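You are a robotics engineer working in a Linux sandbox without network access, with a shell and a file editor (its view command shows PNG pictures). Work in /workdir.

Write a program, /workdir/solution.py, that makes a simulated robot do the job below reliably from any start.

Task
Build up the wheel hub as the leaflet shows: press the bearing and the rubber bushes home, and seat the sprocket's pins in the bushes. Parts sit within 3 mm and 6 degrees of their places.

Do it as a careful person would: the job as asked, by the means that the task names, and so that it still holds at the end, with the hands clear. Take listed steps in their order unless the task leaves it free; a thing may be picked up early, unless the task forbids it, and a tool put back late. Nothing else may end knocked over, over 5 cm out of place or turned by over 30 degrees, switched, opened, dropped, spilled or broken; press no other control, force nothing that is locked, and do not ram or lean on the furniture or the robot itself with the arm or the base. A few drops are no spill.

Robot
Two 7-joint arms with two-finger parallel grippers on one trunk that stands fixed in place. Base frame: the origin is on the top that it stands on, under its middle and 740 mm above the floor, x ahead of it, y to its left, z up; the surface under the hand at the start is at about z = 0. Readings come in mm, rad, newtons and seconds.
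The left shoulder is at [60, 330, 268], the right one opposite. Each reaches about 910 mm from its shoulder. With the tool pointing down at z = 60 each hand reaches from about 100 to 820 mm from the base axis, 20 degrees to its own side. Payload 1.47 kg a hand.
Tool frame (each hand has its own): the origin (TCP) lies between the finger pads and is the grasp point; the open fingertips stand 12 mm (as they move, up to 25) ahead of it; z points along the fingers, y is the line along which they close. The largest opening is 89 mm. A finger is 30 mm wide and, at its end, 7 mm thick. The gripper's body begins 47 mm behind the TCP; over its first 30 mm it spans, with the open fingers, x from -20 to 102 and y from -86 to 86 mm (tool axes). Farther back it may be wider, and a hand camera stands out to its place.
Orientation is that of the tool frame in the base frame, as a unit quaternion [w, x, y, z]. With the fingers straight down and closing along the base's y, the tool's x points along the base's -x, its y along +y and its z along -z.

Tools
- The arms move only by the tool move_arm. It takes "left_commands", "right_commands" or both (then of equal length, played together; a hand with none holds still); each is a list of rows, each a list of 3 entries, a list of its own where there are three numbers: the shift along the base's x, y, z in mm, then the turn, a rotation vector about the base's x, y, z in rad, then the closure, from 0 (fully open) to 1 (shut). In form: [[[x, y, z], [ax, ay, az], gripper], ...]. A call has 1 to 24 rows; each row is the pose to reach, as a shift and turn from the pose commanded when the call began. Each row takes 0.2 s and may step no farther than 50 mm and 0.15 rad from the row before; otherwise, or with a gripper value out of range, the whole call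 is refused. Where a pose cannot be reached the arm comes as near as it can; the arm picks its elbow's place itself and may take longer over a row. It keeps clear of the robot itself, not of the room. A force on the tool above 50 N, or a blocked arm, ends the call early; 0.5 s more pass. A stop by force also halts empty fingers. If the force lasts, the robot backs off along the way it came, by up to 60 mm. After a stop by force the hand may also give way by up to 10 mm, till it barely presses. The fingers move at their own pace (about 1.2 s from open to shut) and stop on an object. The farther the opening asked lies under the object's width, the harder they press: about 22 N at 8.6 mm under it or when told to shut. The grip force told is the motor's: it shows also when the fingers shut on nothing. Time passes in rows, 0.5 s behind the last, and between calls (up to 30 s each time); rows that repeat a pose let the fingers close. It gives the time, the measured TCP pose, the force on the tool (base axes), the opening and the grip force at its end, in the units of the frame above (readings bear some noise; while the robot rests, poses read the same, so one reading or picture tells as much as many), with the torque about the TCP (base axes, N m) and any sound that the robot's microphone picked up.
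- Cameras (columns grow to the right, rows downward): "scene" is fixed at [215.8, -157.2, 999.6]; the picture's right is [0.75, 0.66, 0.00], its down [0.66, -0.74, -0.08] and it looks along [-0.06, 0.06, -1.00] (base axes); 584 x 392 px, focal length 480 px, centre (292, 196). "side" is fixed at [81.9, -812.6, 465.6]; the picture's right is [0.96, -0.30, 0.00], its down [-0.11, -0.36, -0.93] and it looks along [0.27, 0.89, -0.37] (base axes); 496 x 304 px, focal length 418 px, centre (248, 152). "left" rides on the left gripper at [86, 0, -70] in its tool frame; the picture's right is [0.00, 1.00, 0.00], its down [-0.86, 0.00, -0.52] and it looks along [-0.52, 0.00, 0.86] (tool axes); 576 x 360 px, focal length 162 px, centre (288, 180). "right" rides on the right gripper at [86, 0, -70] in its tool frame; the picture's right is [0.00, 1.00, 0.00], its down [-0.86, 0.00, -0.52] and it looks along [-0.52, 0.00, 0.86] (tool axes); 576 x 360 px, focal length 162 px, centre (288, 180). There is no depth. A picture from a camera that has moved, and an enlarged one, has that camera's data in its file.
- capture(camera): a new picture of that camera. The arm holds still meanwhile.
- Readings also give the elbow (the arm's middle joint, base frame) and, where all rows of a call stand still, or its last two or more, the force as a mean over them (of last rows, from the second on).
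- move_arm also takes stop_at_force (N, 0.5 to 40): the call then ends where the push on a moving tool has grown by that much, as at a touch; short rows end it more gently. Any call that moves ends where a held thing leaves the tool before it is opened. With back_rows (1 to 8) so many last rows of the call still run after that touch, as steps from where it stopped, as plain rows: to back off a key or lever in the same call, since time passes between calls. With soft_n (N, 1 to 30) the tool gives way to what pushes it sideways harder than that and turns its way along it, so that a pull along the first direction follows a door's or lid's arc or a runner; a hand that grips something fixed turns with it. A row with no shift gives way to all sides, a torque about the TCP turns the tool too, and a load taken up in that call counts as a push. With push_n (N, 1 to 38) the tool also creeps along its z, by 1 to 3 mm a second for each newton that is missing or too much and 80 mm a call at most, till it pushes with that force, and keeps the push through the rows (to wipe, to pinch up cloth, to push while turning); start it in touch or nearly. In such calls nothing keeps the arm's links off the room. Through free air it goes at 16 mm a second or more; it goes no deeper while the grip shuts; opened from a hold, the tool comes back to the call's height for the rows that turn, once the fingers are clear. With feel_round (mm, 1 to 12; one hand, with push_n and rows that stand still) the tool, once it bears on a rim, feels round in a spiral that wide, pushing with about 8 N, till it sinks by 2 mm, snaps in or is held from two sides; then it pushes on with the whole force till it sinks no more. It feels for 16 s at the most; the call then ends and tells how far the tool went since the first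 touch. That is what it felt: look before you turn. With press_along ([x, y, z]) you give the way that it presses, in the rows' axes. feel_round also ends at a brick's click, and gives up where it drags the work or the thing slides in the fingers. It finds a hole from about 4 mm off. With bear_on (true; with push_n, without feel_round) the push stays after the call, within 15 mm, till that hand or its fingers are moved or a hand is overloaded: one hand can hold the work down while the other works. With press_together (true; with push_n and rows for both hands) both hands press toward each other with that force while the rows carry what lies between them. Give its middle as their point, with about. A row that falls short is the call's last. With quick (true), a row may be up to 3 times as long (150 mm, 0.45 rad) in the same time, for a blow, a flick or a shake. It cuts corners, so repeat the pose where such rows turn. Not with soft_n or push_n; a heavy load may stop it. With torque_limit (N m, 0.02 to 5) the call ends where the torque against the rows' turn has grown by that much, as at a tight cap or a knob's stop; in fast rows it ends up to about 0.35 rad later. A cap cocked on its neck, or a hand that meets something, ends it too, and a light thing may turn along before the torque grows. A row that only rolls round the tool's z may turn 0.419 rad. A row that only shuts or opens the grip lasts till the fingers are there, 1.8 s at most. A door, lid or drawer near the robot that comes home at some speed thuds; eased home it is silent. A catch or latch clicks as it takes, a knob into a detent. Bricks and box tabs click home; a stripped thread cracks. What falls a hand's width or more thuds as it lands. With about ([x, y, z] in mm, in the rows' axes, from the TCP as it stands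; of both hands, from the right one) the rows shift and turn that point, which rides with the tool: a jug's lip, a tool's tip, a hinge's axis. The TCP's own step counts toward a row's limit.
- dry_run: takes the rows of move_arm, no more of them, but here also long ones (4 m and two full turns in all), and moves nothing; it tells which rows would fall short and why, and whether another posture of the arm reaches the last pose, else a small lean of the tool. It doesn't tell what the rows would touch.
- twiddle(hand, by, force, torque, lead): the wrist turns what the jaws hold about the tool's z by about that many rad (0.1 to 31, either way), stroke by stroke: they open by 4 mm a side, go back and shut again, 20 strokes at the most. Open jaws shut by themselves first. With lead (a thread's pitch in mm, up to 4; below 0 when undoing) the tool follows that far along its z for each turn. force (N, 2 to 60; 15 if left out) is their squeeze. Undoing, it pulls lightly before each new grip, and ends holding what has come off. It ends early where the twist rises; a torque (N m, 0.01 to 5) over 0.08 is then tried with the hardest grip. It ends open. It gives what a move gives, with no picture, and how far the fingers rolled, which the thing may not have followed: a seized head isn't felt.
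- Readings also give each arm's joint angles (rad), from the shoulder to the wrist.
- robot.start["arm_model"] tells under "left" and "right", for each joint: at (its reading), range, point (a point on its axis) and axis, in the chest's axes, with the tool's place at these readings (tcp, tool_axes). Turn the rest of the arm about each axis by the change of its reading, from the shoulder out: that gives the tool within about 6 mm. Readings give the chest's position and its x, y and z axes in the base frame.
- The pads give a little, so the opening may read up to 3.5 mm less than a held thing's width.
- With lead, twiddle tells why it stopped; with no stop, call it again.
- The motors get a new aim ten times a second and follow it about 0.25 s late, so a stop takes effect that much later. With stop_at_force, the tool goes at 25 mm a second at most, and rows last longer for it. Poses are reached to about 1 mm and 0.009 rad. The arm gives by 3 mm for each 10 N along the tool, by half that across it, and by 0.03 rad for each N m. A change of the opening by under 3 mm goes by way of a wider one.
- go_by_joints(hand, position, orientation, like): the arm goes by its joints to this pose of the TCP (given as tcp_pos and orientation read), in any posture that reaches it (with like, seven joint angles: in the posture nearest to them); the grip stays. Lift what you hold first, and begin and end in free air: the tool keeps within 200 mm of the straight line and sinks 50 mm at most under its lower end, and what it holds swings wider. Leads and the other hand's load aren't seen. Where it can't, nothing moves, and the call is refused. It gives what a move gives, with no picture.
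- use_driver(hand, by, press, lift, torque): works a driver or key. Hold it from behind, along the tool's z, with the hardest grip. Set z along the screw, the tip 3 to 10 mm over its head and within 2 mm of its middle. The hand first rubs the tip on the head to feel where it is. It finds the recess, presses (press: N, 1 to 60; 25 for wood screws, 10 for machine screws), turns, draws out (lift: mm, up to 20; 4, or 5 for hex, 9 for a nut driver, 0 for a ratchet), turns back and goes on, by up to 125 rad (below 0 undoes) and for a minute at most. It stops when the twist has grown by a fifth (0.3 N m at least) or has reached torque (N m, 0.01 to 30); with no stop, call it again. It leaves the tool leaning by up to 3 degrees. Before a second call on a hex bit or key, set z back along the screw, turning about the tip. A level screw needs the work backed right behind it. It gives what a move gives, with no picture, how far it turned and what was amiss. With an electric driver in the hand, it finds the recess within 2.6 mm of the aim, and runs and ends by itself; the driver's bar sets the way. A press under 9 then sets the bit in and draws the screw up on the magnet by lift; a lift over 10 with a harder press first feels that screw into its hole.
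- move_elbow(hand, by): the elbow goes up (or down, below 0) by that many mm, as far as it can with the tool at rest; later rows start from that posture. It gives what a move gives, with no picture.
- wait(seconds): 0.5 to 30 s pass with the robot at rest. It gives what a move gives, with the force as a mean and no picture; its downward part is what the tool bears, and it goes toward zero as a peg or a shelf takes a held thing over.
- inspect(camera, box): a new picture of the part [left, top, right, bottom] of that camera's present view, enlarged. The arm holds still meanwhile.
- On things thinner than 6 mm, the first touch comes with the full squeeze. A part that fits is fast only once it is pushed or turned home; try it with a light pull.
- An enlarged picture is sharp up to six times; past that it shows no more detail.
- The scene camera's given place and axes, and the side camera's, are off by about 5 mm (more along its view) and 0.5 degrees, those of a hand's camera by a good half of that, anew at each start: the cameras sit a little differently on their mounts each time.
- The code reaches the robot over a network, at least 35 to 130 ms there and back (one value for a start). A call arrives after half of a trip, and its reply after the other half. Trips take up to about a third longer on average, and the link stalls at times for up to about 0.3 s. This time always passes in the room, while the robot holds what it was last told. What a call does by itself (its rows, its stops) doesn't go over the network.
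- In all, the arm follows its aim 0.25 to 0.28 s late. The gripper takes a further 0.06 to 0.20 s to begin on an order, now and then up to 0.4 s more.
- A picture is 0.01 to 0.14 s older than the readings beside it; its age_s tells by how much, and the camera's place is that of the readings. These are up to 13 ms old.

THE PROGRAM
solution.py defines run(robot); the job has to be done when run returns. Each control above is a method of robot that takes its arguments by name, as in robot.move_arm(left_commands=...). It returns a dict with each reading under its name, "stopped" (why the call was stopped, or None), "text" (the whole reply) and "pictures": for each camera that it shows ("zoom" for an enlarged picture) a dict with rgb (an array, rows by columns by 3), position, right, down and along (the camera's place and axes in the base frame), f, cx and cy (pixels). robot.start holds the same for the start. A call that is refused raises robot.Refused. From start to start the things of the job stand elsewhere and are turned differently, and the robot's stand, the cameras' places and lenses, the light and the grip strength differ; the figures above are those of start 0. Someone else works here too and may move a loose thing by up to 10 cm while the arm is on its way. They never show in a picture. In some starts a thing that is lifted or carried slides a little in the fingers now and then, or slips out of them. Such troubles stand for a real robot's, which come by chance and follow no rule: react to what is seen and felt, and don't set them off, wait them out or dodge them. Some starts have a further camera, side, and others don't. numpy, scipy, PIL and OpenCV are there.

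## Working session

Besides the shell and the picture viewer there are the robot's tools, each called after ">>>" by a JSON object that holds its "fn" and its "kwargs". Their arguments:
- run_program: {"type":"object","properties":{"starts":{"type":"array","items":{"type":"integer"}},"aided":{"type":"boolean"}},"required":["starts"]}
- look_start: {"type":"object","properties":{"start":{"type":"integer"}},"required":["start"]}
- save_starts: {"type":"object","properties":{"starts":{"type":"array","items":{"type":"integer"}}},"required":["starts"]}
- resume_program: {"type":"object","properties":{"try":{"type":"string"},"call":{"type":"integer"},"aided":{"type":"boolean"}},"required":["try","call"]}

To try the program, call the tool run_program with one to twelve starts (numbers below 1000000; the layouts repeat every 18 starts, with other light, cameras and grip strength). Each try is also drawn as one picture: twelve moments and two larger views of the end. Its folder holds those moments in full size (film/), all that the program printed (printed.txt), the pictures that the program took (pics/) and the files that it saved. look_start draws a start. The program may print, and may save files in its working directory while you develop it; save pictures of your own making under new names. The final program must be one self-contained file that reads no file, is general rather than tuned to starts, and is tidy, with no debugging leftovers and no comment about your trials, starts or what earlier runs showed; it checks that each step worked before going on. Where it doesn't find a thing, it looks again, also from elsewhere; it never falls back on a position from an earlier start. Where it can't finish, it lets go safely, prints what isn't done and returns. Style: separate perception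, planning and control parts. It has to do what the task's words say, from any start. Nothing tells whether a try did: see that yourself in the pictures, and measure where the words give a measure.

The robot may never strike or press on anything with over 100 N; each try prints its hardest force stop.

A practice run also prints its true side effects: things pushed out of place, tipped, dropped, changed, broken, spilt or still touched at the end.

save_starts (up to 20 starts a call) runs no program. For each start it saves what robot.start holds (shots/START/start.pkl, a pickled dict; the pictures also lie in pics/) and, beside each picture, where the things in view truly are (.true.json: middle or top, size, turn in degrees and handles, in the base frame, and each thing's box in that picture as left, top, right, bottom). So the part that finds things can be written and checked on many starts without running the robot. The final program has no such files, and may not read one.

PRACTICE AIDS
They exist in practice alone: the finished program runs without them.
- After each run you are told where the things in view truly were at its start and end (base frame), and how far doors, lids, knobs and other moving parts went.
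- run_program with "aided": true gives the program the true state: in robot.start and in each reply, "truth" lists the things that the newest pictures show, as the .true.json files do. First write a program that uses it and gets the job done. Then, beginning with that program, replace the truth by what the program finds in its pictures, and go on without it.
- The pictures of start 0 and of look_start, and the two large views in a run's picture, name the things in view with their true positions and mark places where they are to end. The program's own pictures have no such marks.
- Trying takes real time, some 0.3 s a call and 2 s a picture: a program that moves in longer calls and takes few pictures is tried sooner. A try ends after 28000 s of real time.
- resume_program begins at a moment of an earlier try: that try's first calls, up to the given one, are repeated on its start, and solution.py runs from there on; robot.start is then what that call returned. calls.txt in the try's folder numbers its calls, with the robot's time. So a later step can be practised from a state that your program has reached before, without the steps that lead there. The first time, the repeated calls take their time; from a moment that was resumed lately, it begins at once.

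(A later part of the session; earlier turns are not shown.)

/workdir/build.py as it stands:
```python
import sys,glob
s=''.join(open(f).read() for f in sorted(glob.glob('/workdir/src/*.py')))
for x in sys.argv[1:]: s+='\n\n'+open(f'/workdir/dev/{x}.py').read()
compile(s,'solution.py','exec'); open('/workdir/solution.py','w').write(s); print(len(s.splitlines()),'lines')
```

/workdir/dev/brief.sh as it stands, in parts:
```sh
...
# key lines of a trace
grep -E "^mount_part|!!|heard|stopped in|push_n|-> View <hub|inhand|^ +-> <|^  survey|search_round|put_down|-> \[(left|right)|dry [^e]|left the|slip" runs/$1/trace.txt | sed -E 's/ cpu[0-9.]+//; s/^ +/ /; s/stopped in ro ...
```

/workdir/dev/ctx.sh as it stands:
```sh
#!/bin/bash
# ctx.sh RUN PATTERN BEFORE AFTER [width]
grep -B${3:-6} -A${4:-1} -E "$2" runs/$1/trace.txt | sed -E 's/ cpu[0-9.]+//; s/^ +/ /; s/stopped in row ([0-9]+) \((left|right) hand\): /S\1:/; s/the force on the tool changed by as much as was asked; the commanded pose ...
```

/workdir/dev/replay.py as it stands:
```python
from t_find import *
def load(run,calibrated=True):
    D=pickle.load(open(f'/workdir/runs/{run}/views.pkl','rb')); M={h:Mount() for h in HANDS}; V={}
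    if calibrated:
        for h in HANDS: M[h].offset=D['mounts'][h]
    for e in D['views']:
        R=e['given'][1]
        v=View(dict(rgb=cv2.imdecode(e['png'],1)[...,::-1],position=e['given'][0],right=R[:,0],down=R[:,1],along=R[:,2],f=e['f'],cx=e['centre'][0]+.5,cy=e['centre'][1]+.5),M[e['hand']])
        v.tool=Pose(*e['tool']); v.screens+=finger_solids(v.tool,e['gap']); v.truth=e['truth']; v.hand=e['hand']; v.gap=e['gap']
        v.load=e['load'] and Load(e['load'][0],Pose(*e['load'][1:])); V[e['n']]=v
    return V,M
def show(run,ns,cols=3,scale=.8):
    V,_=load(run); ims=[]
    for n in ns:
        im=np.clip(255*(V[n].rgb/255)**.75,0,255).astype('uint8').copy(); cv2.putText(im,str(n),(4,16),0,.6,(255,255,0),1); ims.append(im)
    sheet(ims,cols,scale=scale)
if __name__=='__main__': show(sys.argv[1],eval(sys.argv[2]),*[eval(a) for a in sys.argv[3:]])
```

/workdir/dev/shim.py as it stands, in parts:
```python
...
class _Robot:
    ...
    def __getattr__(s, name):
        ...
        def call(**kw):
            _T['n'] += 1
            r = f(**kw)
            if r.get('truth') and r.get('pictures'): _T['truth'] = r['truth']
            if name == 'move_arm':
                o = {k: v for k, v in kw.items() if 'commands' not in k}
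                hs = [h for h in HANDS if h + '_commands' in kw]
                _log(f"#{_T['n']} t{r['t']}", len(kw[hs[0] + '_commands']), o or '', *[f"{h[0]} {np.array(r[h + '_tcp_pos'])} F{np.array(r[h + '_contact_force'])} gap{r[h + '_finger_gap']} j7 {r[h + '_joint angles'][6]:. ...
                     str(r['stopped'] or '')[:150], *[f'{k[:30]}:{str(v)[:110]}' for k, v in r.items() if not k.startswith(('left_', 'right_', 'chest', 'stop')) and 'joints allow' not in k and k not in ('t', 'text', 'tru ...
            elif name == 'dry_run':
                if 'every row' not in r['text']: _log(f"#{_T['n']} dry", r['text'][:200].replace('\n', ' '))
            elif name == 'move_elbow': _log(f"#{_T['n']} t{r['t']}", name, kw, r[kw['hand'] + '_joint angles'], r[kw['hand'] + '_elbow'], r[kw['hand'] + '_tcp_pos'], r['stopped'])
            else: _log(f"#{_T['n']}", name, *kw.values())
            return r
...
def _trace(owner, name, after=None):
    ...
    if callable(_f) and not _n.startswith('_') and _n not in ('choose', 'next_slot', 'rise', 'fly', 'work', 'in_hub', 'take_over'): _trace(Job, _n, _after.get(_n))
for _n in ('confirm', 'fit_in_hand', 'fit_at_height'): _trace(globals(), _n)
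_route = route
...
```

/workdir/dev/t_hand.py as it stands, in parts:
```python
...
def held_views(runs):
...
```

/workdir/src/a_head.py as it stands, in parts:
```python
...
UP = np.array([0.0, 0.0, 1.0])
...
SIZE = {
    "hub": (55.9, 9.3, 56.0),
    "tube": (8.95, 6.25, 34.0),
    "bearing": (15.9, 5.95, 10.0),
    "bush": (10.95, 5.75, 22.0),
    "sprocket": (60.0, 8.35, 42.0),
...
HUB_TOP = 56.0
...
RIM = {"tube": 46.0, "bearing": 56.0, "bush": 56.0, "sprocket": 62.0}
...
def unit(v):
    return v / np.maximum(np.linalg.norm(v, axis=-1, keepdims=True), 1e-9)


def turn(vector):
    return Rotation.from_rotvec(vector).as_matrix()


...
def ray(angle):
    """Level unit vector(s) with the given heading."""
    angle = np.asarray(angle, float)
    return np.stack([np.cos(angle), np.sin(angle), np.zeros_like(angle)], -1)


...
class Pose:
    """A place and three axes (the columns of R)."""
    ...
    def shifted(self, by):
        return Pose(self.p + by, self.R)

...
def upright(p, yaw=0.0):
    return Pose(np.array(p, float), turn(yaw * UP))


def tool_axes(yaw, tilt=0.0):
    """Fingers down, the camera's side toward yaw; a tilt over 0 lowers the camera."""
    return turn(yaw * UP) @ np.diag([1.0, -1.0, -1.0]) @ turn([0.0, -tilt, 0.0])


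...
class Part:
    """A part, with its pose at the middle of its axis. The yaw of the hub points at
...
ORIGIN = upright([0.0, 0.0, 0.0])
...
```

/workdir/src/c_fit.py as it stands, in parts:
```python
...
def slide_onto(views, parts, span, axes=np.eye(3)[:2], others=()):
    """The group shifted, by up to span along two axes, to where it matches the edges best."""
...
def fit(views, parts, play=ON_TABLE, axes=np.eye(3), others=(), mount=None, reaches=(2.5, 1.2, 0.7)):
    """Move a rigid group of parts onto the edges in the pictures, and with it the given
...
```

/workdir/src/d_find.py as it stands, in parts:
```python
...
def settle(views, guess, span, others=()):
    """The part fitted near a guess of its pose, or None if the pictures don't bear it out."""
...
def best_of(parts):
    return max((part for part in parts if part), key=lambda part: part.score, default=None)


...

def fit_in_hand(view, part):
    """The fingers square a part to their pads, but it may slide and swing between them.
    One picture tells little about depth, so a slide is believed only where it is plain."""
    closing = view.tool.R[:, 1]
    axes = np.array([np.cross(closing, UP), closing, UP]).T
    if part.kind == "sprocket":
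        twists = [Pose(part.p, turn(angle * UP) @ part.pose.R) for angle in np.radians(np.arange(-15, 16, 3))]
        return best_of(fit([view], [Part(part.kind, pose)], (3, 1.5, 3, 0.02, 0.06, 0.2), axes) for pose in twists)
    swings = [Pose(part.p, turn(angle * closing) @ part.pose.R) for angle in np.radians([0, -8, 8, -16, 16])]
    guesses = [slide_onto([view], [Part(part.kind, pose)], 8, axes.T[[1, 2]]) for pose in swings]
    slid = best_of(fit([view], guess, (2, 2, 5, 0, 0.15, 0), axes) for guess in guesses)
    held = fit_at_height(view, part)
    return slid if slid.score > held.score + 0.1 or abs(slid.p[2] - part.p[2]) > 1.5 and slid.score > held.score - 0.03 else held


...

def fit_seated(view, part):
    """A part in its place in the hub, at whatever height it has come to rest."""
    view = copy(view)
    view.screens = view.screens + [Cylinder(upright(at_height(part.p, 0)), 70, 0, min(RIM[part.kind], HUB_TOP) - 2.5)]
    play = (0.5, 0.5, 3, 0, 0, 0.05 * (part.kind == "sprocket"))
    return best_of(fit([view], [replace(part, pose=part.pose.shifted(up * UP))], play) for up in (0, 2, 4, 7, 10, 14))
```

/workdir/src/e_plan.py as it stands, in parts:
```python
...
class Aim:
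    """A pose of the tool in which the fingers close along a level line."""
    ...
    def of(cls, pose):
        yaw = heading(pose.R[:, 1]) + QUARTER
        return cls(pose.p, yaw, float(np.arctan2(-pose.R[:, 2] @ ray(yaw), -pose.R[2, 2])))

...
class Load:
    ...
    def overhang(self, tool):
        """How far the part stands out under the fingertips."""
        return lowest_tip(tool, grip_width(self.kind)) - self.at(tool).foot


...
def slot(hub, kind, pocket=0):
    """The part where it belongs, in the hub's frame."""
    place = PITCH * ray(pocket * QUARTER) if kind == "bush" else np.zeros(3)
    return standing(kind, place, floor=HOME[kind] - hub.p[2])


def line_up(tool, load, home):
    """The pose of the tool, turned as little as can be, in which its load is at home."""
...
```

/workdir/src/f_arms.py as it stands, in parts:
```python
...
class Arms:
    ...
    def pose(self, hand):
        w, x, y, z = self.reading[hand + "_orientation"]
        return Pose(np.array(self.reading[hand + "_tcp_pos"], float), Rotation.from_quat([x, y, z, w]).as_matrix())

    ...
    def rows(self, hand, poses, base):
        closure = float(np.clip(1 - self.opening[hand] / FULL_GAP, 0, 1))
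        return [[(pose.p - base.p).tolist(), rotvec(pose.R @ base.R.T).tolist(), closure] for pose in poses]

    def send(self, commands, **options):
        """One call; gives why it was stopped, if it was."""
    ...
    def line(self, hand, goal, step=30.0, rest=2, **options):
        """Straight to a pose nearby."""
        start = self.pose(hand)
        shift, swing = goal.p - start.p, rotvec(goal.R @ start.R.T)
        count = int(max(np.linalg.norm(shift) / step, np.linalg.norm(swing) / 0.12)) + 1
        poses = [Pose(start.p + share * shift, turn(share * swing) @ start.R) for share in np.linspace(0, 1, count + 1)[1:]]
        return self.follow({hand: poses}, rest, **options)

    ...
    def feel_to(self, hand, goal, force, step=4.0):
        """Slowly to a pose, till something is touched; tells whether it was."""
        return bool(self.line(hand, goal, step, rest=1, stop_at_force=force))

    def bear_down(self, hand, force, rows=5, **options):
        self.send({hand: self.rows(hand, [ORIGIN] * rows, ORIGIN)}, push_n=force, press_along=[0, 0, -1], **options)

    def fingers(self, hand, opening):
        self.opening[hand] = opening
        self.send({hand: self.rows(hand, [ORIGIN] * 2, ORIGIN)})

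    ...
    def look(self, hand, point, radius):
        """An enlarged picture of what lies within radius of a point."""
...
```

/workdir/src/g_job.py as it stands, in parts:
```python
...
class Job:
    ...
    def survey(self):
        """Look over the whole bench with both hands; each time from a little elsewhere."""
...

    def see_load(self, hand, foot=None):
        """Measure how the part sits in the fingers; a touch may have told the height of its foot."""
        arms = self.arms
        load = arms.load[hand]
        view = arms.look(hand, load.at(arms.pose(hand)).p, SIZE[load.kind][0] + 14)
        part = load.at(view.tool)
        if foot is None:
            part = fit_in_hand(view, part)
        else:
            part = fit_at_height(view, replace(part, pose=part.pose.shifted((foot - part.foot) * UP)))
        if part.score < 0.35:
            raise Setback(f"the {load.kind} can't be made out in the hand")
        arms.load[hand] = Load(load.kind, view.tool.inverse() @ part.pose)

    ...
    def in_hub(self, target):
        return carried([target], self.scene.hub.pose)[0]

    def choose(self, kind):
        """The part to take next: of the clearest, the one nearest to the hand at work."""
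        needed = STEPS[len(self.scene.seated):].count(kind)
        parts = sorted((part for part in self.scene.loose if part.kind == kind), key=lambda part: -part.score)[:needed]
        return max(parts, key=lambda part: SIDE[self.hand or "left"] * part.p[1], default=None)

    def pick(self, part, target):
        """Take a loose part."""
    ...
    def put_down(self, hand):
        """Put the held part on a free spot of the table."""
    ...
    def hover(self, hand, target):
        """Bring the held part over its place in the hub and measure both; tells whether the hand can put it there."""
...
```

View /workdir/start0/pics/000_scene.png

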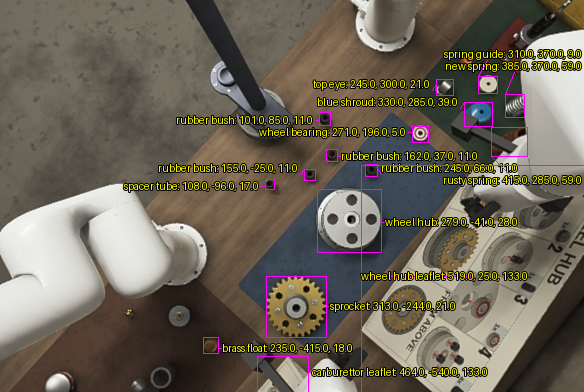

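```bash
cd /workdir && for s in 2 3 6 5; do echo "== $s"; grep -n -E "^ +insert|didn't go in" runs/011_start$s/trace.txt | cut -c1-60 | tr '\n' ';' | sed -E 's/ +/ /g; s/<|\[[^;]*//g' ; echo; done; dev/ctx.sh 011_start2 "insert .*bearing" 6 22 200
```

```text
== 2
111: insert right tube ;157: insert right bearing ;244: insert right bush ;302: insert right bush ;361: insert right bush ;449: insert right bush ;455: !! Setback("the bush didn't go in");456: !! Setback("the bush didn't go in");476: insert right bush ;535: insert right sprocket ;
== 3
110: insert right tube ;159: insert right bearing ;241: insert right bush ;247: !! Setback("the bush didn't go in");248: !! Setback("the bush didn't go in");268: insert right bush ;274: !! Setback("the bush didn't go in");275: !! Setback("the bush didn't go in");295: insert right bush ;353: insert right bush ;413: insert left bush ;501: insert right bush ;563: insert right sprocket ;569: !! Setback("the sprocket didn't go in");570: !! Setback("the sprocket didn't go in");591: insert right sprocket ;
== 6
111: insert right tube ;158: insert right bearing ;219: insert right bush ;227: !! Setback("the bush didn't go in");228: !! Setback("the bush didn't go in");248: insert right bush ;308: insert right bush ;369: insert right bush ;431: insert right bush ;439: !! Setback("the bush didn't go in");440: !! Setback("the bush didn't go in");460: insert right bush ;521: insert right sprocket ;
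== 5
111: insert left tube ;161: insert left bearing ;169: !! Setback("the bearing didn't go in");170: !! Setback("the bearing didn't go in");190: insert left bearing ;198: !! Setback("the bearing didn't go in");199: !! Setback("the bearing didn't go in");219: insert left bearing ;228: !! Setback("the bearing didn't go in");229: !! Setback("the bearing didn't go in");277: insert left bearing ;339: insert left bush ;399: insert left bush ;407: !! Setback("the bush didn't go in");408: !! Setback("the bush didn't go in");428: insert left bush ;435: !! Setback("the bush didn't go in");436: !! Setback("the bush didn't go in");457: insert left bush ;515: insert left bush ;626: insert right bush ;685: insert right sprocket ;
 fit_in_hand View <bearing [227.5 -54.9 88.5] lean0.5 yaw0.5 s0.00 true[227.0, -54.0, 89.0] tilt0>
 fit_at_height View <bearing [227.5 -54.9 88.5] lean0.5 yaw0.5 s0.00 true[227.0, -54.0, 89.0] tilt0>
 -> <bearing [227. -55.1 88.6] lean1.1 yaw0.5 s0.89 true[227.0, -54.0, 89.0] tilt0> 
 -> <bearing [227. -55.1 88.6] lean1.1 yaw0.5 s0.89 true[227.0, -54.0, 89.0] tilt0> 
 -> None inhand [-0.2 -0.3 24.3]
 -> True 
 insert right <bearing [ 0. 0. 23.] lean0.0 yaw0.0 s0.00 true[227.0, -54.0, 89.0] tilt0>
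 #76 t125.5 4 r [226.6 -55.6 91.1] F[-0.5 0.2 0.2] gap32.1 
 #77 t126.5 2 r [227.6 -55.2 92.2] F[ 1.4 0.3 -0.4] gap32.1 
 #78 t128.2 6 {'saf': 4} r [227.6 -55. 84.6] F[ 0.2 0.4 -0.1] gap32.1 S6:touch 
 #79 t130.4 8 {'push_n': 6} r [227.3 -54.5 83.4] F[-2.9 -1.1 5.7] gap32.1 
 see_hub right
 #80 inspect right [178, 123, 399, 261]
 -> View <hub [227.2 -54.8 28. ] lean0.0 yaw20.5 s0.94 true[227.0, -54.0, 28.0] tilt0 yaw20>
 -> True 
 let_go right
 #81 t132.4 2 r [227.2 -54.5 83.5] F[0.1 0.2 0.4] gap43.8 
 #82 t133.6 3 r [227.7 -54.1 121.7] F[ 0.2 0. -0.1] gap43.8 
 sits right <bearing [ 0. 0. 23.] lean0.0 yaw0.0 s0.00 true[228.0, -54.0, 60.0] tilt6>
 #83 inspect right [240, 153, 336, 213]
 -> <bearing [227.4 -54.6 55.4] lean0.0 yaw20.5 s0.33 true[227.0, -54.0, 57.0] tilt26> 
 press_home <bearing [ 0. 0. 23.] lean0.0 yaw0.0 s0.00 true[227.0, -54.0, 57.0] tilt26>
 first_in_reach 144 ways
 -> Way(0.0 right Aim([227.2 -54.8 80.5] 60 0) 0) 
 travel right Aim([227.2 -54.8 110.5] 60 0) 0.0
 route 4 z122 room 28
 #85 t135.8 5 r [227.4 -55.6 110.4] F[ 0.1 -0.7 0.3] gap0.0 
 #86 t136.8 2 r [227.5 -55.6 110.5] F[ 0.6 0.3 -0.2] gap0.0 
 #87 t138.2 4 r [227.5 -54.7 96.1] F[ 0.3 0.4 -0.4] gap0.0 
```

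```bash
cd /workdir && f(){ sed -n "$2" runs/$1/trace.txt | grep -v -E "fit_at_height|fit_in_hand|inspect|first_in|route|travel" | sed -E 's/ cpu[0-9.]+//; s/^ +/ /; s/stopped in row ([0-9]+) \((left|right) hand\): /S\1:/; s/the force on the tool changed by as much as was asked; the commanded pose now lies[^{]*/touch /; s/ j7 [-0-9.]+ el[-0-9,.]+//; s/, .press_along.: \[0, 0, -1\]//; s/  +/ /g; s/stop_at_force/saf/' | cut -c1-150; }; f 011_start2 432,455p; echo; f 011_start6 202,227p; echo; f 011_start5 146,228p
```

```text
 hover right <bush [ -0. -38. 23.] lean0.0 yaw0.0 s0.00 true[192.0, -68.0, 51.0] tilt0>
 -> Way(0.0 right Aim([239.6 -89.5 82.3] 60 0) 34) 
 #215 t329.0 13 r [239.1 -89.1 119.7] F[ 0.2 -0.2 0.2] gap22.1 
 see_hub right
 -> View <hub [226.9 -54.9 28. ] lean0.0 yaw20.5 s0.95 true[227.0, -54.0, 28.0] tilt0 yaw20>
 see_load right
 -> <bush [238.8 -89.7 95.1] lean0.0 yaw89.5 s0.88 true[239.0, -89.0, 95.0] tilt1> 
 -> <bush [238.8 -89.7 95.1] lean0.0 yaw89.5 s0.88 true[239.0, -89.0, 95.0] tilt1> 
 -> None inhand [-0.3 -0.4 24.7]
 -> True 
 insert right <bush [ -0. -38. 23.] lean0.0 yaw0.0 s0.00 true[192.0, -68.0, 51.0] tilt0>
 #218 t330.8 4 r [240.6 -90.1 97.5] F[0.4 0.7 0.2] gap22.1 
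 #219 t332.4 9 {'saf': 4} r [241.2 -90.8 90.4] F[-0.9 0. 0.9] gap22.1 S6:touch 
 #220 t334.6 8 {'push_n': 6} r [240.9 -90.3 90. ] F[-4.2 0.9 5.4] gap22.1 
 #221 t336.2 5 r [241.1 -91.5 117.6] F[ 0.5 -0.5 0.3] gap22.1 
 -> False 
 !! Setback("the bush didn't go in")

 hover right <bush [38. 0. 23.] lean0.0 yaw0.0 s0.00 true[130.0, -106.0, 11.0] tilt0>
 -> Way(0.1 right Aim([271.5 -86.1 82.3] 0 -0) 34) 
 #103 t162.3 11 r [269.8 -86.5 117.8] F[ 0.3 -0.6 0.2] gap21.6 
 see_hub right
 -> View <hub [303.2 -65.7 28. ] lean0.0 yaw32.8 s0.95 true[303.0, -66.0, 28.0] tilt0 yaw33>
 see_load right
 -> <bush [269.2 -86.3 93. ] lean0.2 yaw89.6 s0.86 true[270.0, -86.0, 93.0] tilt1> 
 -> <bush [269.2 -86.3 93. ] lean0.2 yaw89.6 s0.86 true[270.0, -86.0, 93.0] tilt1> 
 -> None inhand [-0.6 0.2 24.8]
 -> True 
 insert right <bush [38. 0. 23.] lean0.0 yaw0.0 s0.00 true[197.0, 69.0, 11.0] tilt0>
 #106 t164.1 4 r [271.6 -86.6 99.2] F[-0.1 -1.1 -0.5] gap21.6 
 #107 t165.1 2 r [271.4 -86.8 97.9] F[ 0.8 -0.8 0. ] gap21.6 
 #108 t166.1 2 r [272. -86.4 98.3] F[-0.1 0.6 -0.3] gap21.6 
 #109 t167.7 9 {'saf': 4} r [273. -86.1 91.2] F[-0.5 0.4 1.3] gap21.6 S5:touch 
 #110 t169.9 8 {'push_n': 6} r [273.2 -85.7 91.2] F[-3.4 -1.1 5. ] gap21.6 
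 #111 t171.5 5 r [271.4 -86.5 118. ] F[-1.4 0. 0.2] gap21.6 
 -> False 
 !! Setback("the bush didn't go in")

 -> Way(0.1 left Aim([307.6 31.7 82.4] -105 0) 44) 
 #77 t132.6 13 l [307.2 30.8 112.5] F[-0.1 -0.4 0.1] gap31.1 
 see_hub left
 -> View <hub [308. 32.3 28. ] lean0.0 yaw70.8 s0.96 true[307.0, 33.0, 28.0] tilt0 yaw70>
 see_load left
 -> <bearing [308. 31.2 88.9] lean0.6 yaw0.0 s0.83 true[307.0, 31.0, 89.0] tilt0> 
 -> <bearing [308. 31.2 88.9] lean0.6 yaw0.0 s0.83 true[307.0, 31.0, 89.0] tilt0> 
 -> None inhand [-1.2 -0.5 23.3]
 -> True 
 insert left <bearing [ 0. 0. 23.] lean0.0 yaw0.0 s0.00 true[307.0, 31.0, 89.0] tilt0>
 #80 t134.3 4 l [307.1 32.1 90.7] F[ 0.2 -0.2 -1.5] gap30.7 
 #81 t135.3 2 l [307.3 32. 90.7] F[-0.7 0. -1. ] gap30.7 
 #82 t136.6 6 {'saf': 4} l [307. 31.2 86.9] F[-1.1 0.3 -0.2] gap30.7 S4:touch 
 #83 t138.8 8 {'push_n': 6} l [307.1 31.8 85.4] F[-1.6 3.2 4.8] gap30.7 
 #84 t140.9 8 {'push_n': 6} l [307.1 31.9 85.3] F[-1. 3.4 3.9] gap30.7 
 #85 t142.5 5 l [307.8 30. 110.8] F[ 0.7 -0.5 -1.6] gap30.7 
 -> False 
 !! Setback("the bearing didn't go in")
 !! Setback("the bearing didn't go in")
do_step 1
 bring bearing
 hover left <bearing [ 0. 0. 23.] lean0.0 yaw0.0 s0.00 true[307.0, 31.0, 89.0] tilt0>
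 -> Way(0.1 left Aim([308.4 31.3 82.4] -45 -1) 44) 
 #87 t145.9 13 l [307.8 31.9 112.5] F[-0.1 -0.4 -0.8] gap30.7 
 see_hub left
 -> View <hub [308. 32.1 28. ] lean0.0 yaw70.8 s0.96 true[307.0, 33.0, 28.0] tilt0 yaw70>
 see_load left
 -> <bearing [309.2 31. 88.7] lean1.0 yaw60.2 s0.39 true[308.0, 32.0, 87.0] tilt6> 
 -> <bearing [309.1 31.1 87.2] lean6.7 yaw60.1 s0.85 true[308.0, 32.0, 87.0] tilt6> 
 -> None inhand [-0.1 -0.5 24.9]
 -> True 
 insert left <bearing [ 0. 0. 23.] lean0.0 yaw0.0 s0.00 true[308.0, 32.0, 87.0] tilt6>
 #90 t147.6 4 l [309.3 30.7 91.3] F[ 0. -1.1 -0.4] gap30.7 
 #91 t148.6 2 l [310. 29.7 92.1] F[ 0.4 0. -1. ] gap30.7 
 #92 t150.2 6 {'saf': 4} l [310.2 29.4 86.4] F[-1.2 1. 0.3] gap30.7 S6:touch 
 #93 t152.4 8 {'push_n': 6} l [310.1 29.6 84.9] F[-1.4 2.2 3.7] gap30.7 
 #94 t154.6 8 {'push_n': 6} l [310. 29.7 84.8] F[-1.9 2.1 3.4] gap30.7 
 #95 t156.1 5 l [310.1 29.8 111.6] F[ 0.4 0.6 -0.7] gap30.7 
 -> False 
 !! Setback("the bearing didn't go in")
 !! Setback("the bearing didn't go in")
do_step 1
 bring bearing
 hover left <bearing [ 0. 0. 23.] lean0.0 yaw0.0 s0.00 true[308.0, 32.0, 87.0] tilt6>
 -> Way(0.5 left Aim([310.8 32.3 83.7] 15 6) 44) 
 #97 t159.5 13 l [310.6 32.4 113.9] F[-0.3 0.1 -0.6] gap30.7 
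 see_hub left
 -> View <hub [308. 31.8 28. ] lean0.0 yaw70.8 s0.94 true[307.0, 33.0, 28.0] tilt0 yaw70>
 see_load left
 -> <bearing [308.8 30.9 88.7] lean7.9 yaw29.7 s0.83 true[308.0, 32.0, 89.0] tilt8> 
 -> <bearing [308.8 30.9 88.7] lean7.9 yaw29.7 s0.83 true[308.0, 32.0, 89.0] tilt8> 
 -> None inhand [-0.6 -0.5 24.9]
 -> True 
 insert left <bearing [ 0. 0. 23.] lean0.0 yaw0.0 s0.00 true[308.0, 32.0, 89.0] tilt8>
 #100 t161.3 4 l [314.9 32.6 91.4] F[-0.1 0.5 0.4] gap30.7 
 #101 t162.2 2 l [314.8 32.7 91.3] F[-0.6 0.3 -0.6] gap30.7 
 #102 t163.2 2 l [313.7 33.9 90.9] F[ 0.3 -0.3 0.1] gap30.7 
 #103 t164.2 2 l [313.7 32.7 90.9] F[-0.4 -0.7 -0.3] gap30.7 
 #104 t165.5 4 {'saf': 4} l [314.4 32.8 85.6] F[-0.2 -0.3 -0.4] gap30.7 
 #105 t167.7 8 {'push_n': 6} l [314.5 32.8 85.2] F[-1. -0.4 4.1] gap30.7 
 #106 t169.3 5 l [313.5 33.1 111.3] F[-0.3 0.1 -0.8] gap30.7 
 -> False 
 !! Setback("the bearing didn't go in")
```

```bash
cd /workdir && python3 - <<'E'
import re
p='src/d_find.py'; s=open(p).read()
a=s.index('def fit_in_hand'); b=s.index('def fit_seated')
s=s[:a]+'''def fit_in_hand(view, part):
    """The fingers square a part to their pads, but it may slide and swing between them."""
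    closing = view.tool.R[:, 1]
    axes = np.array([np.cross(closing, UP), closing, UP]).T
    if part.kind == "sprocket":
        twists = [Pose(part.p, turn(angle * UP) @ part.pose.R) for angle in np.radians(np.arange(-15, 16, 3))]
        return best_of(fit([view], [Part(part.kind, pose)], (3, 1.5, 3, 0.02, 0.06, 0.2), axes) for pose in twists)
    swings = [Pose(part.p, turn(angle * closing) @ part.pose.R) for angle in np.radians([0, -8, 8, -16, 16])]
    guesses = [[part]] + [slide_onto([view], [Part(part.kind, pose)], 8, axes.T[[0, 2]]) for pose in swings]
    return best_of(fit([view], guess, (4, 2, 4, 0, 0.15, 0), axes) for guess in guesses)


'''+s[b:]
open('/tmp/d_new.py','w').write(s)
E
cat dev/t_hand.py; cat dev/t_find.py | head -60
```

```text
from replay import *
np.set_printoptions(precision=1)
def held_views(runs):
    out=[]
    for run in runs:
        V,M=load(run); ns=sorted(V)
        tr=open(f'runs/{run}/trace.txt').read().split('\n')
        for i,l in enumerate(tr):
            if 'see_load' in l:
                n=int(tr[i+1].split()[0][1:]); v=V[n]; part=v.load.at(v.tool)
                t=min([t for t in v.truth if NAME.get(t['name'])==part.kind],key=lambda t:np.linalg.norm(t['centre']-part.p))
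                out.append((run,n,v,part,t))
    return out
if __name__=='__main__':
  for run,n,v,part,t in held_views(sys.argv[1:]):
    f=fit_in_hand(v,part); a=Aim.of(v.tool); ax=tool_axes(a.yaw)*[1,1,-1]
    e=(f.p-t['centre'])@ax; e0=(part.p-t['centre'])@ax
    if abs(e).max()>1.2 or abs(np.degrees(f.pose.lean)-t['tilt'])>2 or abs(e0[[0,2]]).max()>1.6 or f.score<.6:
        print(run[-2:],n,part.kind,f'tilt{np.degrees(a.tilt):.0f} gap{v.gap} pred',e0,'fit',e,f"lean{np.degrees(f.pose.lean):.1f}/{t['tilt']} s{f.score:.2f}")
from t_fit import *
NAME={'wheel hub':'hub','spacer tube':'tube','wheel bearing':'bearing','rubber bush':'bush','sprocket':'sprocket'}
def report(p,T):
    c=[t for t in T if t['name'] in NAME]; t=min(c,key=lambda t:apart(t['centre'],p.p)); d=apart(t['centre'],p.p)
    dy=np.degrees(wrap(p.pose.yaw-np.radians(t['yaw']+45),QUARTER)) if p.kind in HOLES else 0
    return f"{p.kind}:{p.score:.2f} "+(f"e{d:.1f}"+(f" y{dy:.1f}" if dy else '')+('' if NAME[t['name']]==p.kind else ' WRONGKIND') if d<15 else f"FALSE@{p.p[:2].round()}")
if __name__=='__main__':
  for s in (5,7,10,13,16,17):
    L=pickle.load(open(f'runs/007_start{s}/log.pkl','rb')); T=L[0]['truth0']
    for e in L: T=T+[t for t in e['truth'] if t not in T]
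    M={h:Mount() for h in HANDS}
    V=[View(e['pic'],M[e['name']]) for e in L]
    g=Grid((-80,-500),(520,380),2.0); t0=time.time()
    big=[find_flat(V,g,k) for k in('hub','sprocket','bearing')]; t1=time.time()
    print(s,[report(p,T) if p else None for p in big],round(t1-t0,1))
    D=find_dark(V,g,[p for p in big if p]); print('   ',[report(p,T) for p in D],round(time.time()-t1,1))
```

```bash
cd /workdir && cat > dev/t_hand2.py <<'E'
from t_hand import *
H=[h for h in held_views([f'011_start{s}' for s in (1,2,3,4,5,6)]) if h[3].kind!='sprocket']
def variant(ax,play,withp):
    def f(view,part):
        closing = view.tool.R[:, 1]
        axes = np.array([np.cross(closing, UP), closing, UP]).T
        swings = [Pose(part.p, turn(angle * closing) @ part.pose.R) for angle in np.radians([0, -8, 8, -16, 16])]
        guesses = [[part]]*withp+[slide_onto([view], [Part(part.kind, pose)], 8, axes.T[ax]) for pose in swings]
        return best_of(fit([view], guess, play, axes) for guess in guesses)
    return f
for name,f in dict(old=variant([1,2],(2,2,5,0,.15,0),0),oldp=variant([1,2],(3,2,5,0,.15,0),1),new=variant([0,2],(4,2,4,0,.15,0),1)).items():
    E=[]
    for run,n,v,part,t in H:
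        r=f(v,part); a=Aim.of(v.tool); ax=tool_axes(a.yaw)*[1,1,-1]
        E.append([*((r.p-t['centre'])@ax),np.degrees(r.pose.lean)-t['tilt'],r.score])
    E=np.array(E); print(name,len(E),'mean',E.mean(0).round(2).tolist(),'sd',E.std(0).round(2).tolist(),'max',abs(E).max(0).round(1).tolist(),E[:,4].min().round(2))
E
cd /workdir && python3 build.py >/dev/null; PYTHONPATH=dev python3 dev/t_hand2.py
```

```text
Traceback (most recent call last):
  File "/workdir/dev/t_hand2.py", line 1, in <module>
    from t_hand import *
  File "/workdir/dev/t_hand.py", line 1, in <module>
    from replay import *
  File "/workdir/dev/replay.py", line 1, in <module>
    from t_find import *
  File "/workdir/dev/t_find.py", line 1, in <module>
    from t_fit import *
  File "/workdir/dev/t_fit.py", line 4, in <module>
    globals().update(load_src())
                     ~~~~~~~~^^
  File "/workdir/dev/common.py", line 6, in load_src
    if f.split('/')[-1][0]<=upto: exec(compile(open(f).read(),f,'exec'),g)
                                  ~~~~^^^^^^^^^^^^^^^^^^^^^^^^^^^^^^^^^^^^
  File "/workdir/src/a_head.py", line 14, in <module>
    import cv2
ModuleNotFoundError: No module named 'cv2'
```

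```bash
cd /workdir && echo $PYTHONPATH; cat dev/common.py; python3 dev/t_hand2.py
```

```text
import sys,glob,pickle,time
import numpy as np
def load_src(upto='z'):
    g={'__name__':'__main__'}
    for f in sorted(glob.glob('/workdir/src/*.py')):
        if f.split('/')[-1][0]<=upto: exec(compile(open(f).read(),f,'exec'),g)
    return {k:v for k,v in g.items() if not k.startswith('__')}
old 40 mean [0.15, 0.11, 0.03, 0.11, 0.87] sd [0.45, 0.64, 0.39, 0.51, 0.09] max [1.3, 1.4, 1.2, 1.3, 1.0] 0.63
oldp 40 mean [0.15, 0.11, 0.03, 0.11, 0.87] sd [0.45, 0.64, 0.4, 0.51, 0.09] max [1.3, 1.4, 1.2, 1.3, 1.0] 0.63
new 40 mean [0.11, 0.12, -0.02, 0.11, 0.87] sd [0.51, 0.63, 0.45, 0.54, 0.09] max [1.3, 1.4, 1.4, 1.5, 1.0] 0.63
```

```bash
cd /workdir && python3 - <<'E'
p='src/d_find.py'; s=open(p).read()
a=s.index('def fit_in_hand'); b=s.index('def fit_seated')
s=s[:a]+'''def fit_in_hand(view, part):
    """The fingers square a part to their pads, but it may slide and swing between them."""
    closing = view.tool.R[:, 1]
    axes = np.array([np.cross(closing, UP), closing, UP]).T
    if part.kind == "sprocket":
        twists = [Pose(part.p, turn(angle * UP) @ part.pose.R) for angle in np.radians(np.arange(-15, 16, 3))]
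        return best_of(fit([view], [Part(part.kind, pose)], (3, 1.5, 3, 0.02, 0.06, 0.2), axes) for pose in twists)
    swings = [Pose(part.p, turn(angle * closing) @ part.pose.R) for angle in np.radians([0, -8, 8, -16, 16])]
    guesses = [slide_onto([view], [Part(part.kind, pose)], 8, axes.T[1:]) for pose in swings]
    return best_of(fit([view], guess, (3, 2, 5, 0, 0.15, 0), axes) for guess in guesses)


'''+s[b:]
open(p,'w').write(s)
p='src/g_job.py'; s=open(p).read()
a=s.index('    def see_load'); b=s.index('        if part.score < 0.35')
s=s[:a]+'''    def see_load(self, hand):
        """Measure how the part sits in the fingers."""
        arms = self.arms
        load = arms.load[hand]
        view = arms.look(hand, load.at(arms.pose(hand)).p, SIZE[load.kind][0] + 14)
        part = fit_in_hand(view, load.at(view.tool))
'''+s[b:]
open(p,'w').write(s)
p='dev/shim.py'; s=open(p).read()
s=s.replace("for _n in ('confirm', 'fit_in_hand', 'fit_at_height'): _trace(globals(), _n)","for _n in ('confirm', 'fit_in_hand', 'find_fallen'):\n    if _n in globals(): _trace(globals(), _n)")
open(p,'w').write(s)
E
cat > dev/x_insert.py <<'E'
def run(robot):
    job = Job(robot); arms, scene = job.arms, job.scene
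    job.survey()
    rng = np.random.default_rng(1)
    for kind in ('bearing', 'bush'):
        target = slot(scene.hub, kind, 0)
        job.pick(job.choose(kind), target); hand = job.hand
        for off in (1.0, 1.7, 2.4):
          for rep in range(2):
            ang = rng.uniform(0, 6.28)
            for how in ('own', 'soft', 'round'):
                job.hover(hand, target)
                if abs(arms.load[hand].tilt) > 0.12:
                    job.put_down(hand); job.pick(scene.loose[-1], target); hand = job.hand; job.hover(hand, target)
                load, home = arms.load[hand], job.in_hub(target)
                t0 = load.tilt
                lined = line_up(arms.pose(hand), load, home).shifted(off * ray(ang))
                at = lambda z: lined.shifted((z - home.foot) * UP)
                foot = lambda: load.at(arms.pose(hand)).foot
                err = lambda: (load.at(arms.pose(hand)).p - home.p)[:2]
                F = lambda: np.array(arms.reading[hand + '_contact_force'])
                deepest = max(home.foot + 3, HUB_TOP + 1.5 - load.overhang(lined))
                entered = min(RIM[kind] - 1.5, max(deepest + 2.5, RIM[kind] - 5))
                arms.settle(hand, at(62))
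                touched = arms.feel_to(hand, at(deepest), 3, step=2.0)
                log = [f'{err()} z{foot():.1f}']
                if foot() > entered - 1:
                    if how == 'own':
                        step = np.zeros(3)
                        for k in range(5):
                            arms.send({hand: arms.rows(hand, [upright(step)] * 5, ORIGIN)}, push_n=3.5, press_along=[0, 0, -1])
                            log.append(f'{err()} z{foot():.1f} F{F()}')
                            f = F() * [1, 1, 0]
                            if foot() < entered - 0.5 and np.linalg.norm(f) < 1.5 or foot() < entered - 3: break
                            step = unit(f) * 0.7
                    elif how == 'soft':
                        for k in range(2):
                            arms.bear_down(hand, 3.5, rows=10, soft_n=1)
                            log.append(f'{err()} z{foot():.1f} F{F()}')
                            if foot() < entered - 0.5: break
                    else:
                        arms.bear_down(hand, 4, rows=4, feel_round=3)
                        log.append(f'{err()} z{foot():.1f} F{F()} ' + str([v for k, v in arms.reading.items() if 'feel' in k or 'felt' in k])[:80])
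                z = foot()
                arms.line(hand, at(84), 10.0)
                try: job.see_load(hand)
                except Setback as e: print(e)
                print(kind, how, off, 'IN' if z < entered else 'no', f'tilt{np.degrees(t0):.0f}>{np.degrees(arms.load[hand].tilt):.0f}', ' | '.join(log[:1] + log[1:][-2:]), len(log))
        job.put_down(hand)
E
python3 build.py x_insert shim
```

```text
1811 lines
```

>>> {"fn": "run_program", "kwargs": {"starts": [0], "aided": true}}

```text
start 0: the program ran to its end; ended at 783 s after 549 calls; force stops 0; side effects: none; picture: runs/012_start0/film.png
truly, at the start (base frame, mm): wheel hub middle [279.0, -41.0, 28.0], turned 176.0 degrees; spacer tube middle [108.0, -96.0, 17.0], turned -124.0 degrees; sprocket middle [313.0, -244.0, 21.0], turned 10.0 degrees; wheel bearing middle [271.0, 196.0, 5.0], turned 150.0 degrees; rubber bush middle [245.0, 66.0, 11.0], turned 102.0 degrees; rubber bush middle [162.0, 37.0, 11.0], turned 110.0 degrees; rubber bush middle [155.0, -25.0, 11.0], turned 102.0 degrees; rubber bush middle [101.0, 85.0, 11.0], turned -36.0 degrees; wheel hub leaflet middle [519.0, 25.0, 133.0], turned -84.0 degrees; rusty spring middle [415.0, 285.0, 59.0], turned -90.0 degrees; blue shroud middle [330.0, 285.0, 39.0], turned -90.0 degrees; new spring middle [385.0, 370.0, 59.0], turned -90.0 degrees; carburettor leaflet middle [464.0, -540.0, 133.0], turned -90.0 degrees; top eye middle [245.0, 300.0, 21.0], turned -90.0 degrees; brass float middle [235.0, -415.0, 18.0], turned -90.0 degrees; spring guide middle [310.0, 370.0, 9.0], turned -90.0 degrees
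truly, at the end (base frame, mm): wheel hub middle [274.0, -33.0, 28.0], turned 175.0 degrees; spacer tube middle [108.0, -96.0, 17.0], turned -124.0 degrees; sprocket middle [313.0, -244.0, 21.0], turned 10.0 degrees; wheel bearing middle [295.0, 150.0, 5.0], turned -90.0 degrees; rubber bush middle [245.0, 66.0, 11.0], turned 102.0 degrees; rubber bush middle [162.0, 37.0, 11.0], turned 110.0 degrees; rubber bush middle [155.0, -25.0, 11.0], turned 102.0 degrees; rubber bush middle [175.0, 121.0, 11.0], turned -52.0 degrees; top eye middle [245.0, 300.0, 21.0], turned -90.0 degrees; blue shroud middle [330.0, 285.0, 39.0], turned -90.0 degrees; new bump stop middle [245.0, 380.0, 10.0], turned -90.0 degrees; rusty spring middle [415.0, 285.0, 59.0], turned -90.0 degrees; spring guide middle [310.0, 370.0, 9.0], turned -90.0 degrees; new spring middle [385.0, 370.0, 59.0], turned -90.0 degrees; carburettor body middle [209.0, -540.0, 38.0], turned -90.0 degrees; carburettor leaflet middle [464.0, -540.0, 133.0], turned -90.0 degrees
[-1.9  2. ] z54.9 F[ 0.4 -1.9  2.7] | [-1.9  2. ] z54.9 F[-0.7 -0.9  3.3] 6
bearing soft 2.4 no tilt-0>-1 [-0.6  1.8] z55.9 | [-0.8  2.2] z55.8 F[0.4 0.  4. ] | [-1.   2.2] z55.8 F[ 0.1 -0.5  3.5] 3
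bearing round 2.4 IN tilt-1>-25 [-0.9  1.6] z55.8 | [-2.4  1. ] z52.5 F[-3.1  0.5  1.3] [] 2
bearing own 2.4 no tilt-0>-1 [-2.4  0.5] z55.7 | [-2.   0.4] z55.6 F[0.4 0.3 3.1] | [-2.   0.4] z55.6 F[-0.4 -0.2  3.2] 6
bearing soft 2.4 no tilt-1>-1 [-1.7  0.8] z55.9 | [-1.9  1. ] z55.8 F[0.4 0.3 3.4] | [-1.9  1. ] z55.8 F[-0.3  1.1  3. ] 3
bearing round 2.4 IN tilt-1>0 [-1.8  1.8] z56.1 | [-1.9 -1.7] z53.2 F[-1.1 -2.5  0.8] [] 2
bush own 1.0 IN tilt1>1 [ 0.7 -2.1] z51.0 | [ 0.7 -2.2] z49.2 F[-3.2  1.6  2. ] | [ 0.7 -2.1] z46.1 F[-0.2  0.6  1.8] 3
bush soft 1.0 IN tilt1>1 [ 0.6 -1.7] z54.2 | [ 0.7 -1.9] z45.7 F[-1.9  1.8  4.6] 2
bush round 1.0 IN tilt0>0 [ 0.9 -0.8] z55.4 | [ 0.3 -1.4] z45.5 F[ 0.2 -0.3  0. ] [] 2
bush own 1.0 no tilt-0>0 [-0.8  0.8] z55.9 | [-1.1  0.1] z55.9 F[-2.   1.7  3.9] | [-1.2  0.3] z55.9 F[0.5 1.2 3.3] 6
bush soft 1.0 no tilt0>0 [-1.3  0.6] z56.1 | [-1.2  1.2] z56.2 F[ 0.9 -0.4  2.1] | [-1.1  1.2] z56.1 F[0.3 0.1 3.6] 3
bush round 1.0 IN tilt0>1 [-0.7  0.2] z56.2 | [ 0.6 -1.6] z46.0 F[-1.7  0.1  1.1] [] 2
bush own 1.7 no tilt1>1 [-2.7 -0.9] z56.3 | [-2.5 -0.7] z56.2 F[-0.1  0.3  2.7] | [-2.3 -0.4] z56.1 F[-0.6 -0.7  3.6] 6
bush soft 1.7 no tilt1>-1 [-1.5 -0.3] z56.0 | [-1.3 -0.5] z55.8 F[ 0.8 -0.1  2.6] | [-1.3 -0.6] z55.8 F[ 0.3 -0.3  2.5] 3
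bush round 1.7 IN tilt-1>1 [-0.7  0.4] z56.1 | [ 0.4 -1.4] z46.2 F[ 0.8 -0.8  0.8] [] 2
bush own 1.7 no tilt2>2 [2.7 0.2] z56.1 | [2.6 0. ] z56.1 F[-0.4  0.3  4.1] | [2.3 0.5] z56.1 F[ 0.3 -0.3  3.8] 6
bush soft 1.7 no tilt2>2 [ 0.2 -0.1] z56.0 | [ 0.3 -0.1] z55.9 F[ 0.2 -0.8  5. ] | [ 0.3 -0.1] z55.9 F[ 0.3 -0.2  3.8] 3
bush round 1.7 IN tilt2>5 [1.5 0.2] z56.2 | [-0.2 -1.6] z46.6 F[ 0.2 -0.9  0.1] [] 2
bush own 2.4 IN tilt5>8 [ 0.1 -2.3] z54.8 | [-0.3 -1.9] z47.9 F[0.8 0.6 0.5] 2
bush soft 2.4 IN tilt1>1 [ 0.2 -2.7] z55.0 | [ 0.2 -2.1] z51.4 F[ 1.4 -1.5 -0.2] | [ 0.2 -1.9] z46.0 F[-0.5  0.2  5.1] 3
bush round 2.4 IN tilt1>1 [-0.3 -2.9] z56.5 | [ 0.4 -1.6] z46.0 F[-0.1  0.   0.5] [] 2
bush own 2.4 no tilt1>1 [-2.  -0.6] z56.3 | [-2.6 -1. ] z56.3 F[1.2 0.7 4.1] | [-2.5 -0.9] z56.3 F[-0.6 -1.4  3.7] 6
bush soft 2.4 no tilt1>1 [-0.6 -1.5] z56.2 | [-2.1 -1.4] z55.9 F[-0.3  1.7  5.1] | [-2.2 -1.4] z56.0 F[0.6 0.2 3.1] 3
bush round 2.4 IN tilt1>1 [-1.6 -0.2] z56.0 | [ 1.  -1.2] z45.8 F[-1.  -0.4  1. ] [] 2
```

```bash
cd /workdir; head -14 runs/012_start0/printed.txt | cut -c1-190; grep -E "calibrate|^ *-> None \[" runs/012_start0/trace.txt | head -5 | cut -c1-200; grep -m3 "feel_round" runs/012_start0/trace.txt | cut -c1-420
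```

```text
bearing own 1.0 IN tilt-0>0 [-0.8 -0.7] z54.0 | [-1.  -0.5] z52.2 F[2.4 0.1 1.7] | [-1.  -0.5] z52.2 F[0.8 0.5 1.5] 5
bearing soft 1.0 IN tilt-0>7 [-0.3 -0.3] z55.3 | [-1.  -0.3] z51.9 F[ 0.7 -1.5  2.8] 2
bearing round 1.0 IN tilt7>9 [-1.  -0.7] z55.7 | [-1.5 -0.1] z53.7 F[ 0.9 -0.3  0.8] [] 2
bearing own 1.0 no tilt-0>-1 [ 1.9 -0.4] z56.1 | [1.4 0.3] z55.9 F[-0.4  0.1  3.2] | [1.4 0.3] z55.9 F[0.2 0.1 2.6] 6
bearing soft 1.0 no tilt-1>-1 [ 0.6 -0.4] z55.9 | [ 0.3 -0.2] z55.8 F[ 1.  -1.8  2.5] | [ 0.  -0.2] z55.8 F[-0.1  0.5  3.1] 3
bearing round 1.0 IN tilt-1>0 [0.9 0.2] z55.9 | [-0.8  0.3] z52.5 F[-0.6 -0.9  0.5] [] 2
bearing own 1.7 no tilt1>-1 [1.6 2.5] z56.2 | [1.5 2.3] z56.1 F[-0.1  0.1  3.3] | [1.5 3.1] z56.0 F[-0.1 -1.2  2.6] 6
bearing soft 1.7 no tilt-1>-1 [1.1 1.2] z56.2 | [1.  1.2] z56.1 F[0.  0.1 3.3] | [1.1 1.2] z56.1 F[0.6 0.9 3.4] 3
bearing round 1.7 IN tilt-1>-3 [1.5 0.7] z56.1 | [-0.8  0.6] z53.0 F[-0.7 -0.5  1.5] [] 2
bearing own 1.7 no tilt-3>-3 [1.8 0.7] z55.8 | [0.7 1.1] z55.4 F[0.2 0.1 3.1] | [0.7 1.1] z55.4 F[-0.6  0.1  3.3] 6
bearing soft 1.7 no tilt-3>-0 [ 2.1 -1.4] z56.0 | [ 2.  -1.5] z55.6 F[-0.6  0.1  2.6] | [ 2.  -1.5] z55.6 F[-0.1  0.1  3.4] 3
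bearing round 1.7 IN tilt-0>10 [0.8 0.2] z55.4 | [-3.1  3.1] z53.2 F[ 1.2 -1.2  1.2] [] 2
bearing own 2.4 no tilt-0>-9 [-2.   2.3] z55.8 | [-1.9  2. ] z54.9 F[ 0.4 -1.9  2.7] | [-1.9  2. ] z54.9 F[-0.7 -0.9  3.3] 6
bearing soft 2.4 no tilt-0>-1 [-0.6  1.8] z55.9 | [-0.8  2.2] z55.8 F[0.4 0.  4. ] | [-1.   2.2] z55.8 F[ 0.1 -0.5  3.5] 3
  calibrate left
    -> None [1.4 2.9 1.5] [-0.1  0.1  0. ] <hub [279.1 -40.7  28. ] lean0.0 yaw41.1 s0.94 true[279.0, -41.0, 28.0] tilt0 yaw41> cpu0.6
  calibrate right
    -> None [-0.5  1.7  9.2] [0.2 0.1 0.1] <hub [278.8 -41.7  28. ] lean0.0 yaw41.3 s0.96 true[279.0, -41.0, 28.0] tilt0 yaw41> cpu0.6
  -> None [<sprocket [ 312. -244.   21.] lean0.0 yaw55.3 s0.87 true[313.0, -244.0, 21.0] tilt0 yaw55>, <bearing [270.8 197.    5. ] lean0.0 yaw0.0 s0.90 true[271.0, 196.0, 5.0] tilt0>, <bush [161.7  3
#81 t136.8 4 {'push_n': 4, 'press_along': [0, 0, -1], 'feel_round': 3} l [278.7 -42.7  82.5] F[ 0.9 -0.3  0.8] gap32.1 j7 -0.3 el545,0.7 stopped in row 4 (left hand): it sank and bears again, or is held from two sides; the commanded pose is now the measured one the left tool went since the f:[-0.6, 0.9, -1.8]
#130 t206.1 4 {'push_n': 4, 'press_along': [0, 0, -1], 'feel_round': 3} l [278.9 -39.   81. ] F[-0.6 -0.9  0.5] gap31.8 j7 -0.2 el554,0.7 stopped in row 4 (left hand): it sank and bears again, or is held from two sides; the commanded pose is now the measured one the left tool went since the f:[-1.9, 0.2, -3.4]
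#154 t244.8 4 {'push_n': 4, 'press_along': [0, 0, -1], 'feel_round': 3} l [279.4 -37.6  81.1] F[-0.7 -0.5  1.5] gap31.8 j7 -0.2 el557,0.7 stopped in row 4 (left hand): it sank and bears again, or is held from two sides; the commanded pose is now the measured one the left tool went since the f:[-2.3, -0.1, -3.0]
```

```bash
cd /workdir && grep -E "View <hub|-> <bush|-> <bearing|Way.*(34|44)\)" runs/012_start0/trace.txt | sed -E 's/ cpu.*//; s/^ +//' | tail -42 | head -24
```

```text
-> <bush [249.2  -4.4  94.2] lean2.0 yaw0.4 s0.83 true[249.0, -5.0, 94.0] tilt1> 
-> Way(0.2 left Aim([250.8  -4.2  82.6] 15 1) 34) 
-> View <hub [274.5 -34.1  28. ] lean0.0 yaw39.9 s0.96 true[275.0, -35.0, 28.0] tilt0 yaw40>
-> <bush [249.9  -2.7  96. ] lean0.3 yaw0.3 s0.89 true[250.0, -4.0, 96.0] tilt1> 
-> <bush [250.8  -2.6  92.4] lean0.5 yaw0.3 s0.90 true[251.0, -4.0, 92.0] tilt0> 
-> Way(0.3 left Aim([250.9  -3.7  82.8] 15 2) 34) 
-> View <hub [275.  -34.1  28. ] lean0.0 yaw39.9 s0.95 true[275.0, -35.0, 28.0] tilt0 yaw40>
-> <bush [250.4  -2.6  95.5] lean0.6 yaw0.2 s0.90 true[250.0, -3.0, 95.0] tilt1> 
-> <bush [251.7  -2.9  93.6] lean0.4 yaw0.2 s0.86 true[252.0, -4.0, 93.0] tilt1> 
-> Way(0.3 left Aim([251.2  -3.8  82.8] 15 2) 34) 
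-> View <hub [274.7 -34.2  28. ] lean0.0 yaw39.9 s0.95 true[275.0, -35.0, 28.0] tilt0 yaw40>
-> <bush [251.   -2.1  95.4] lean0.5 yaw0.2 s0.90 true[251.0, -3.0, 95.0] tilt1> 
-> <bush [251.7  -3.3  95.2] lean2.9 yaw0.3 s0.92 true[252.0, -4.0, 95.0] tilt3> 
-> Way(0.4 left Aim([252.   -3.6  83.5] 15 5) 34) 
-> View <hub [274.6 -34.   28. ] lean0.0 yaw39.8 s0.95 true[275.0, -35.0, 28.0] tilt0 yaw40>
-> <bush [250.7  -3.1  95.1] lean0.8 yaw0.4 s0.96 true[251.0, -4.0, 95.0] tilt1> 
-> <bush [249.9  -5.2  95.8] lean3.2 yaw0.2 s0.88 true[250.0, -6.0, 96.0] tilt4> 
-> Way(0.6 left Aim([252.8  -2.9  84.1] 15 8) 34) 
-> View <hub [274.4 -33.8  28. ] lean0.0 yaw39.8 s0.96 true[275.0, -35.0, 28.0] tilt0 yaw40>
-> <bush [250.3  -3.3  94.3] lean0.5 yaw0.1 s0.89 true[251.0, -4.0, 94.0] tilt2> 
-> Way(0.2 left Aim([174.9 118.7  35.7] 15 0) 44) 
-> <bush [174.8 121.5  11. ] lean0.0 yaw0.6 s0.91 true[175.0, 121.0, 11.0] tilt0> 
-> Way(0.2 left Aim([249.6  -4.7  82.2] 15 0) 34) 
-> View <hub [274.7 -33.8  28. ] lean0.0 yaw39.8 s0.95 true[275.0, -35.0, 28.0] tilt0 yaw40>
```

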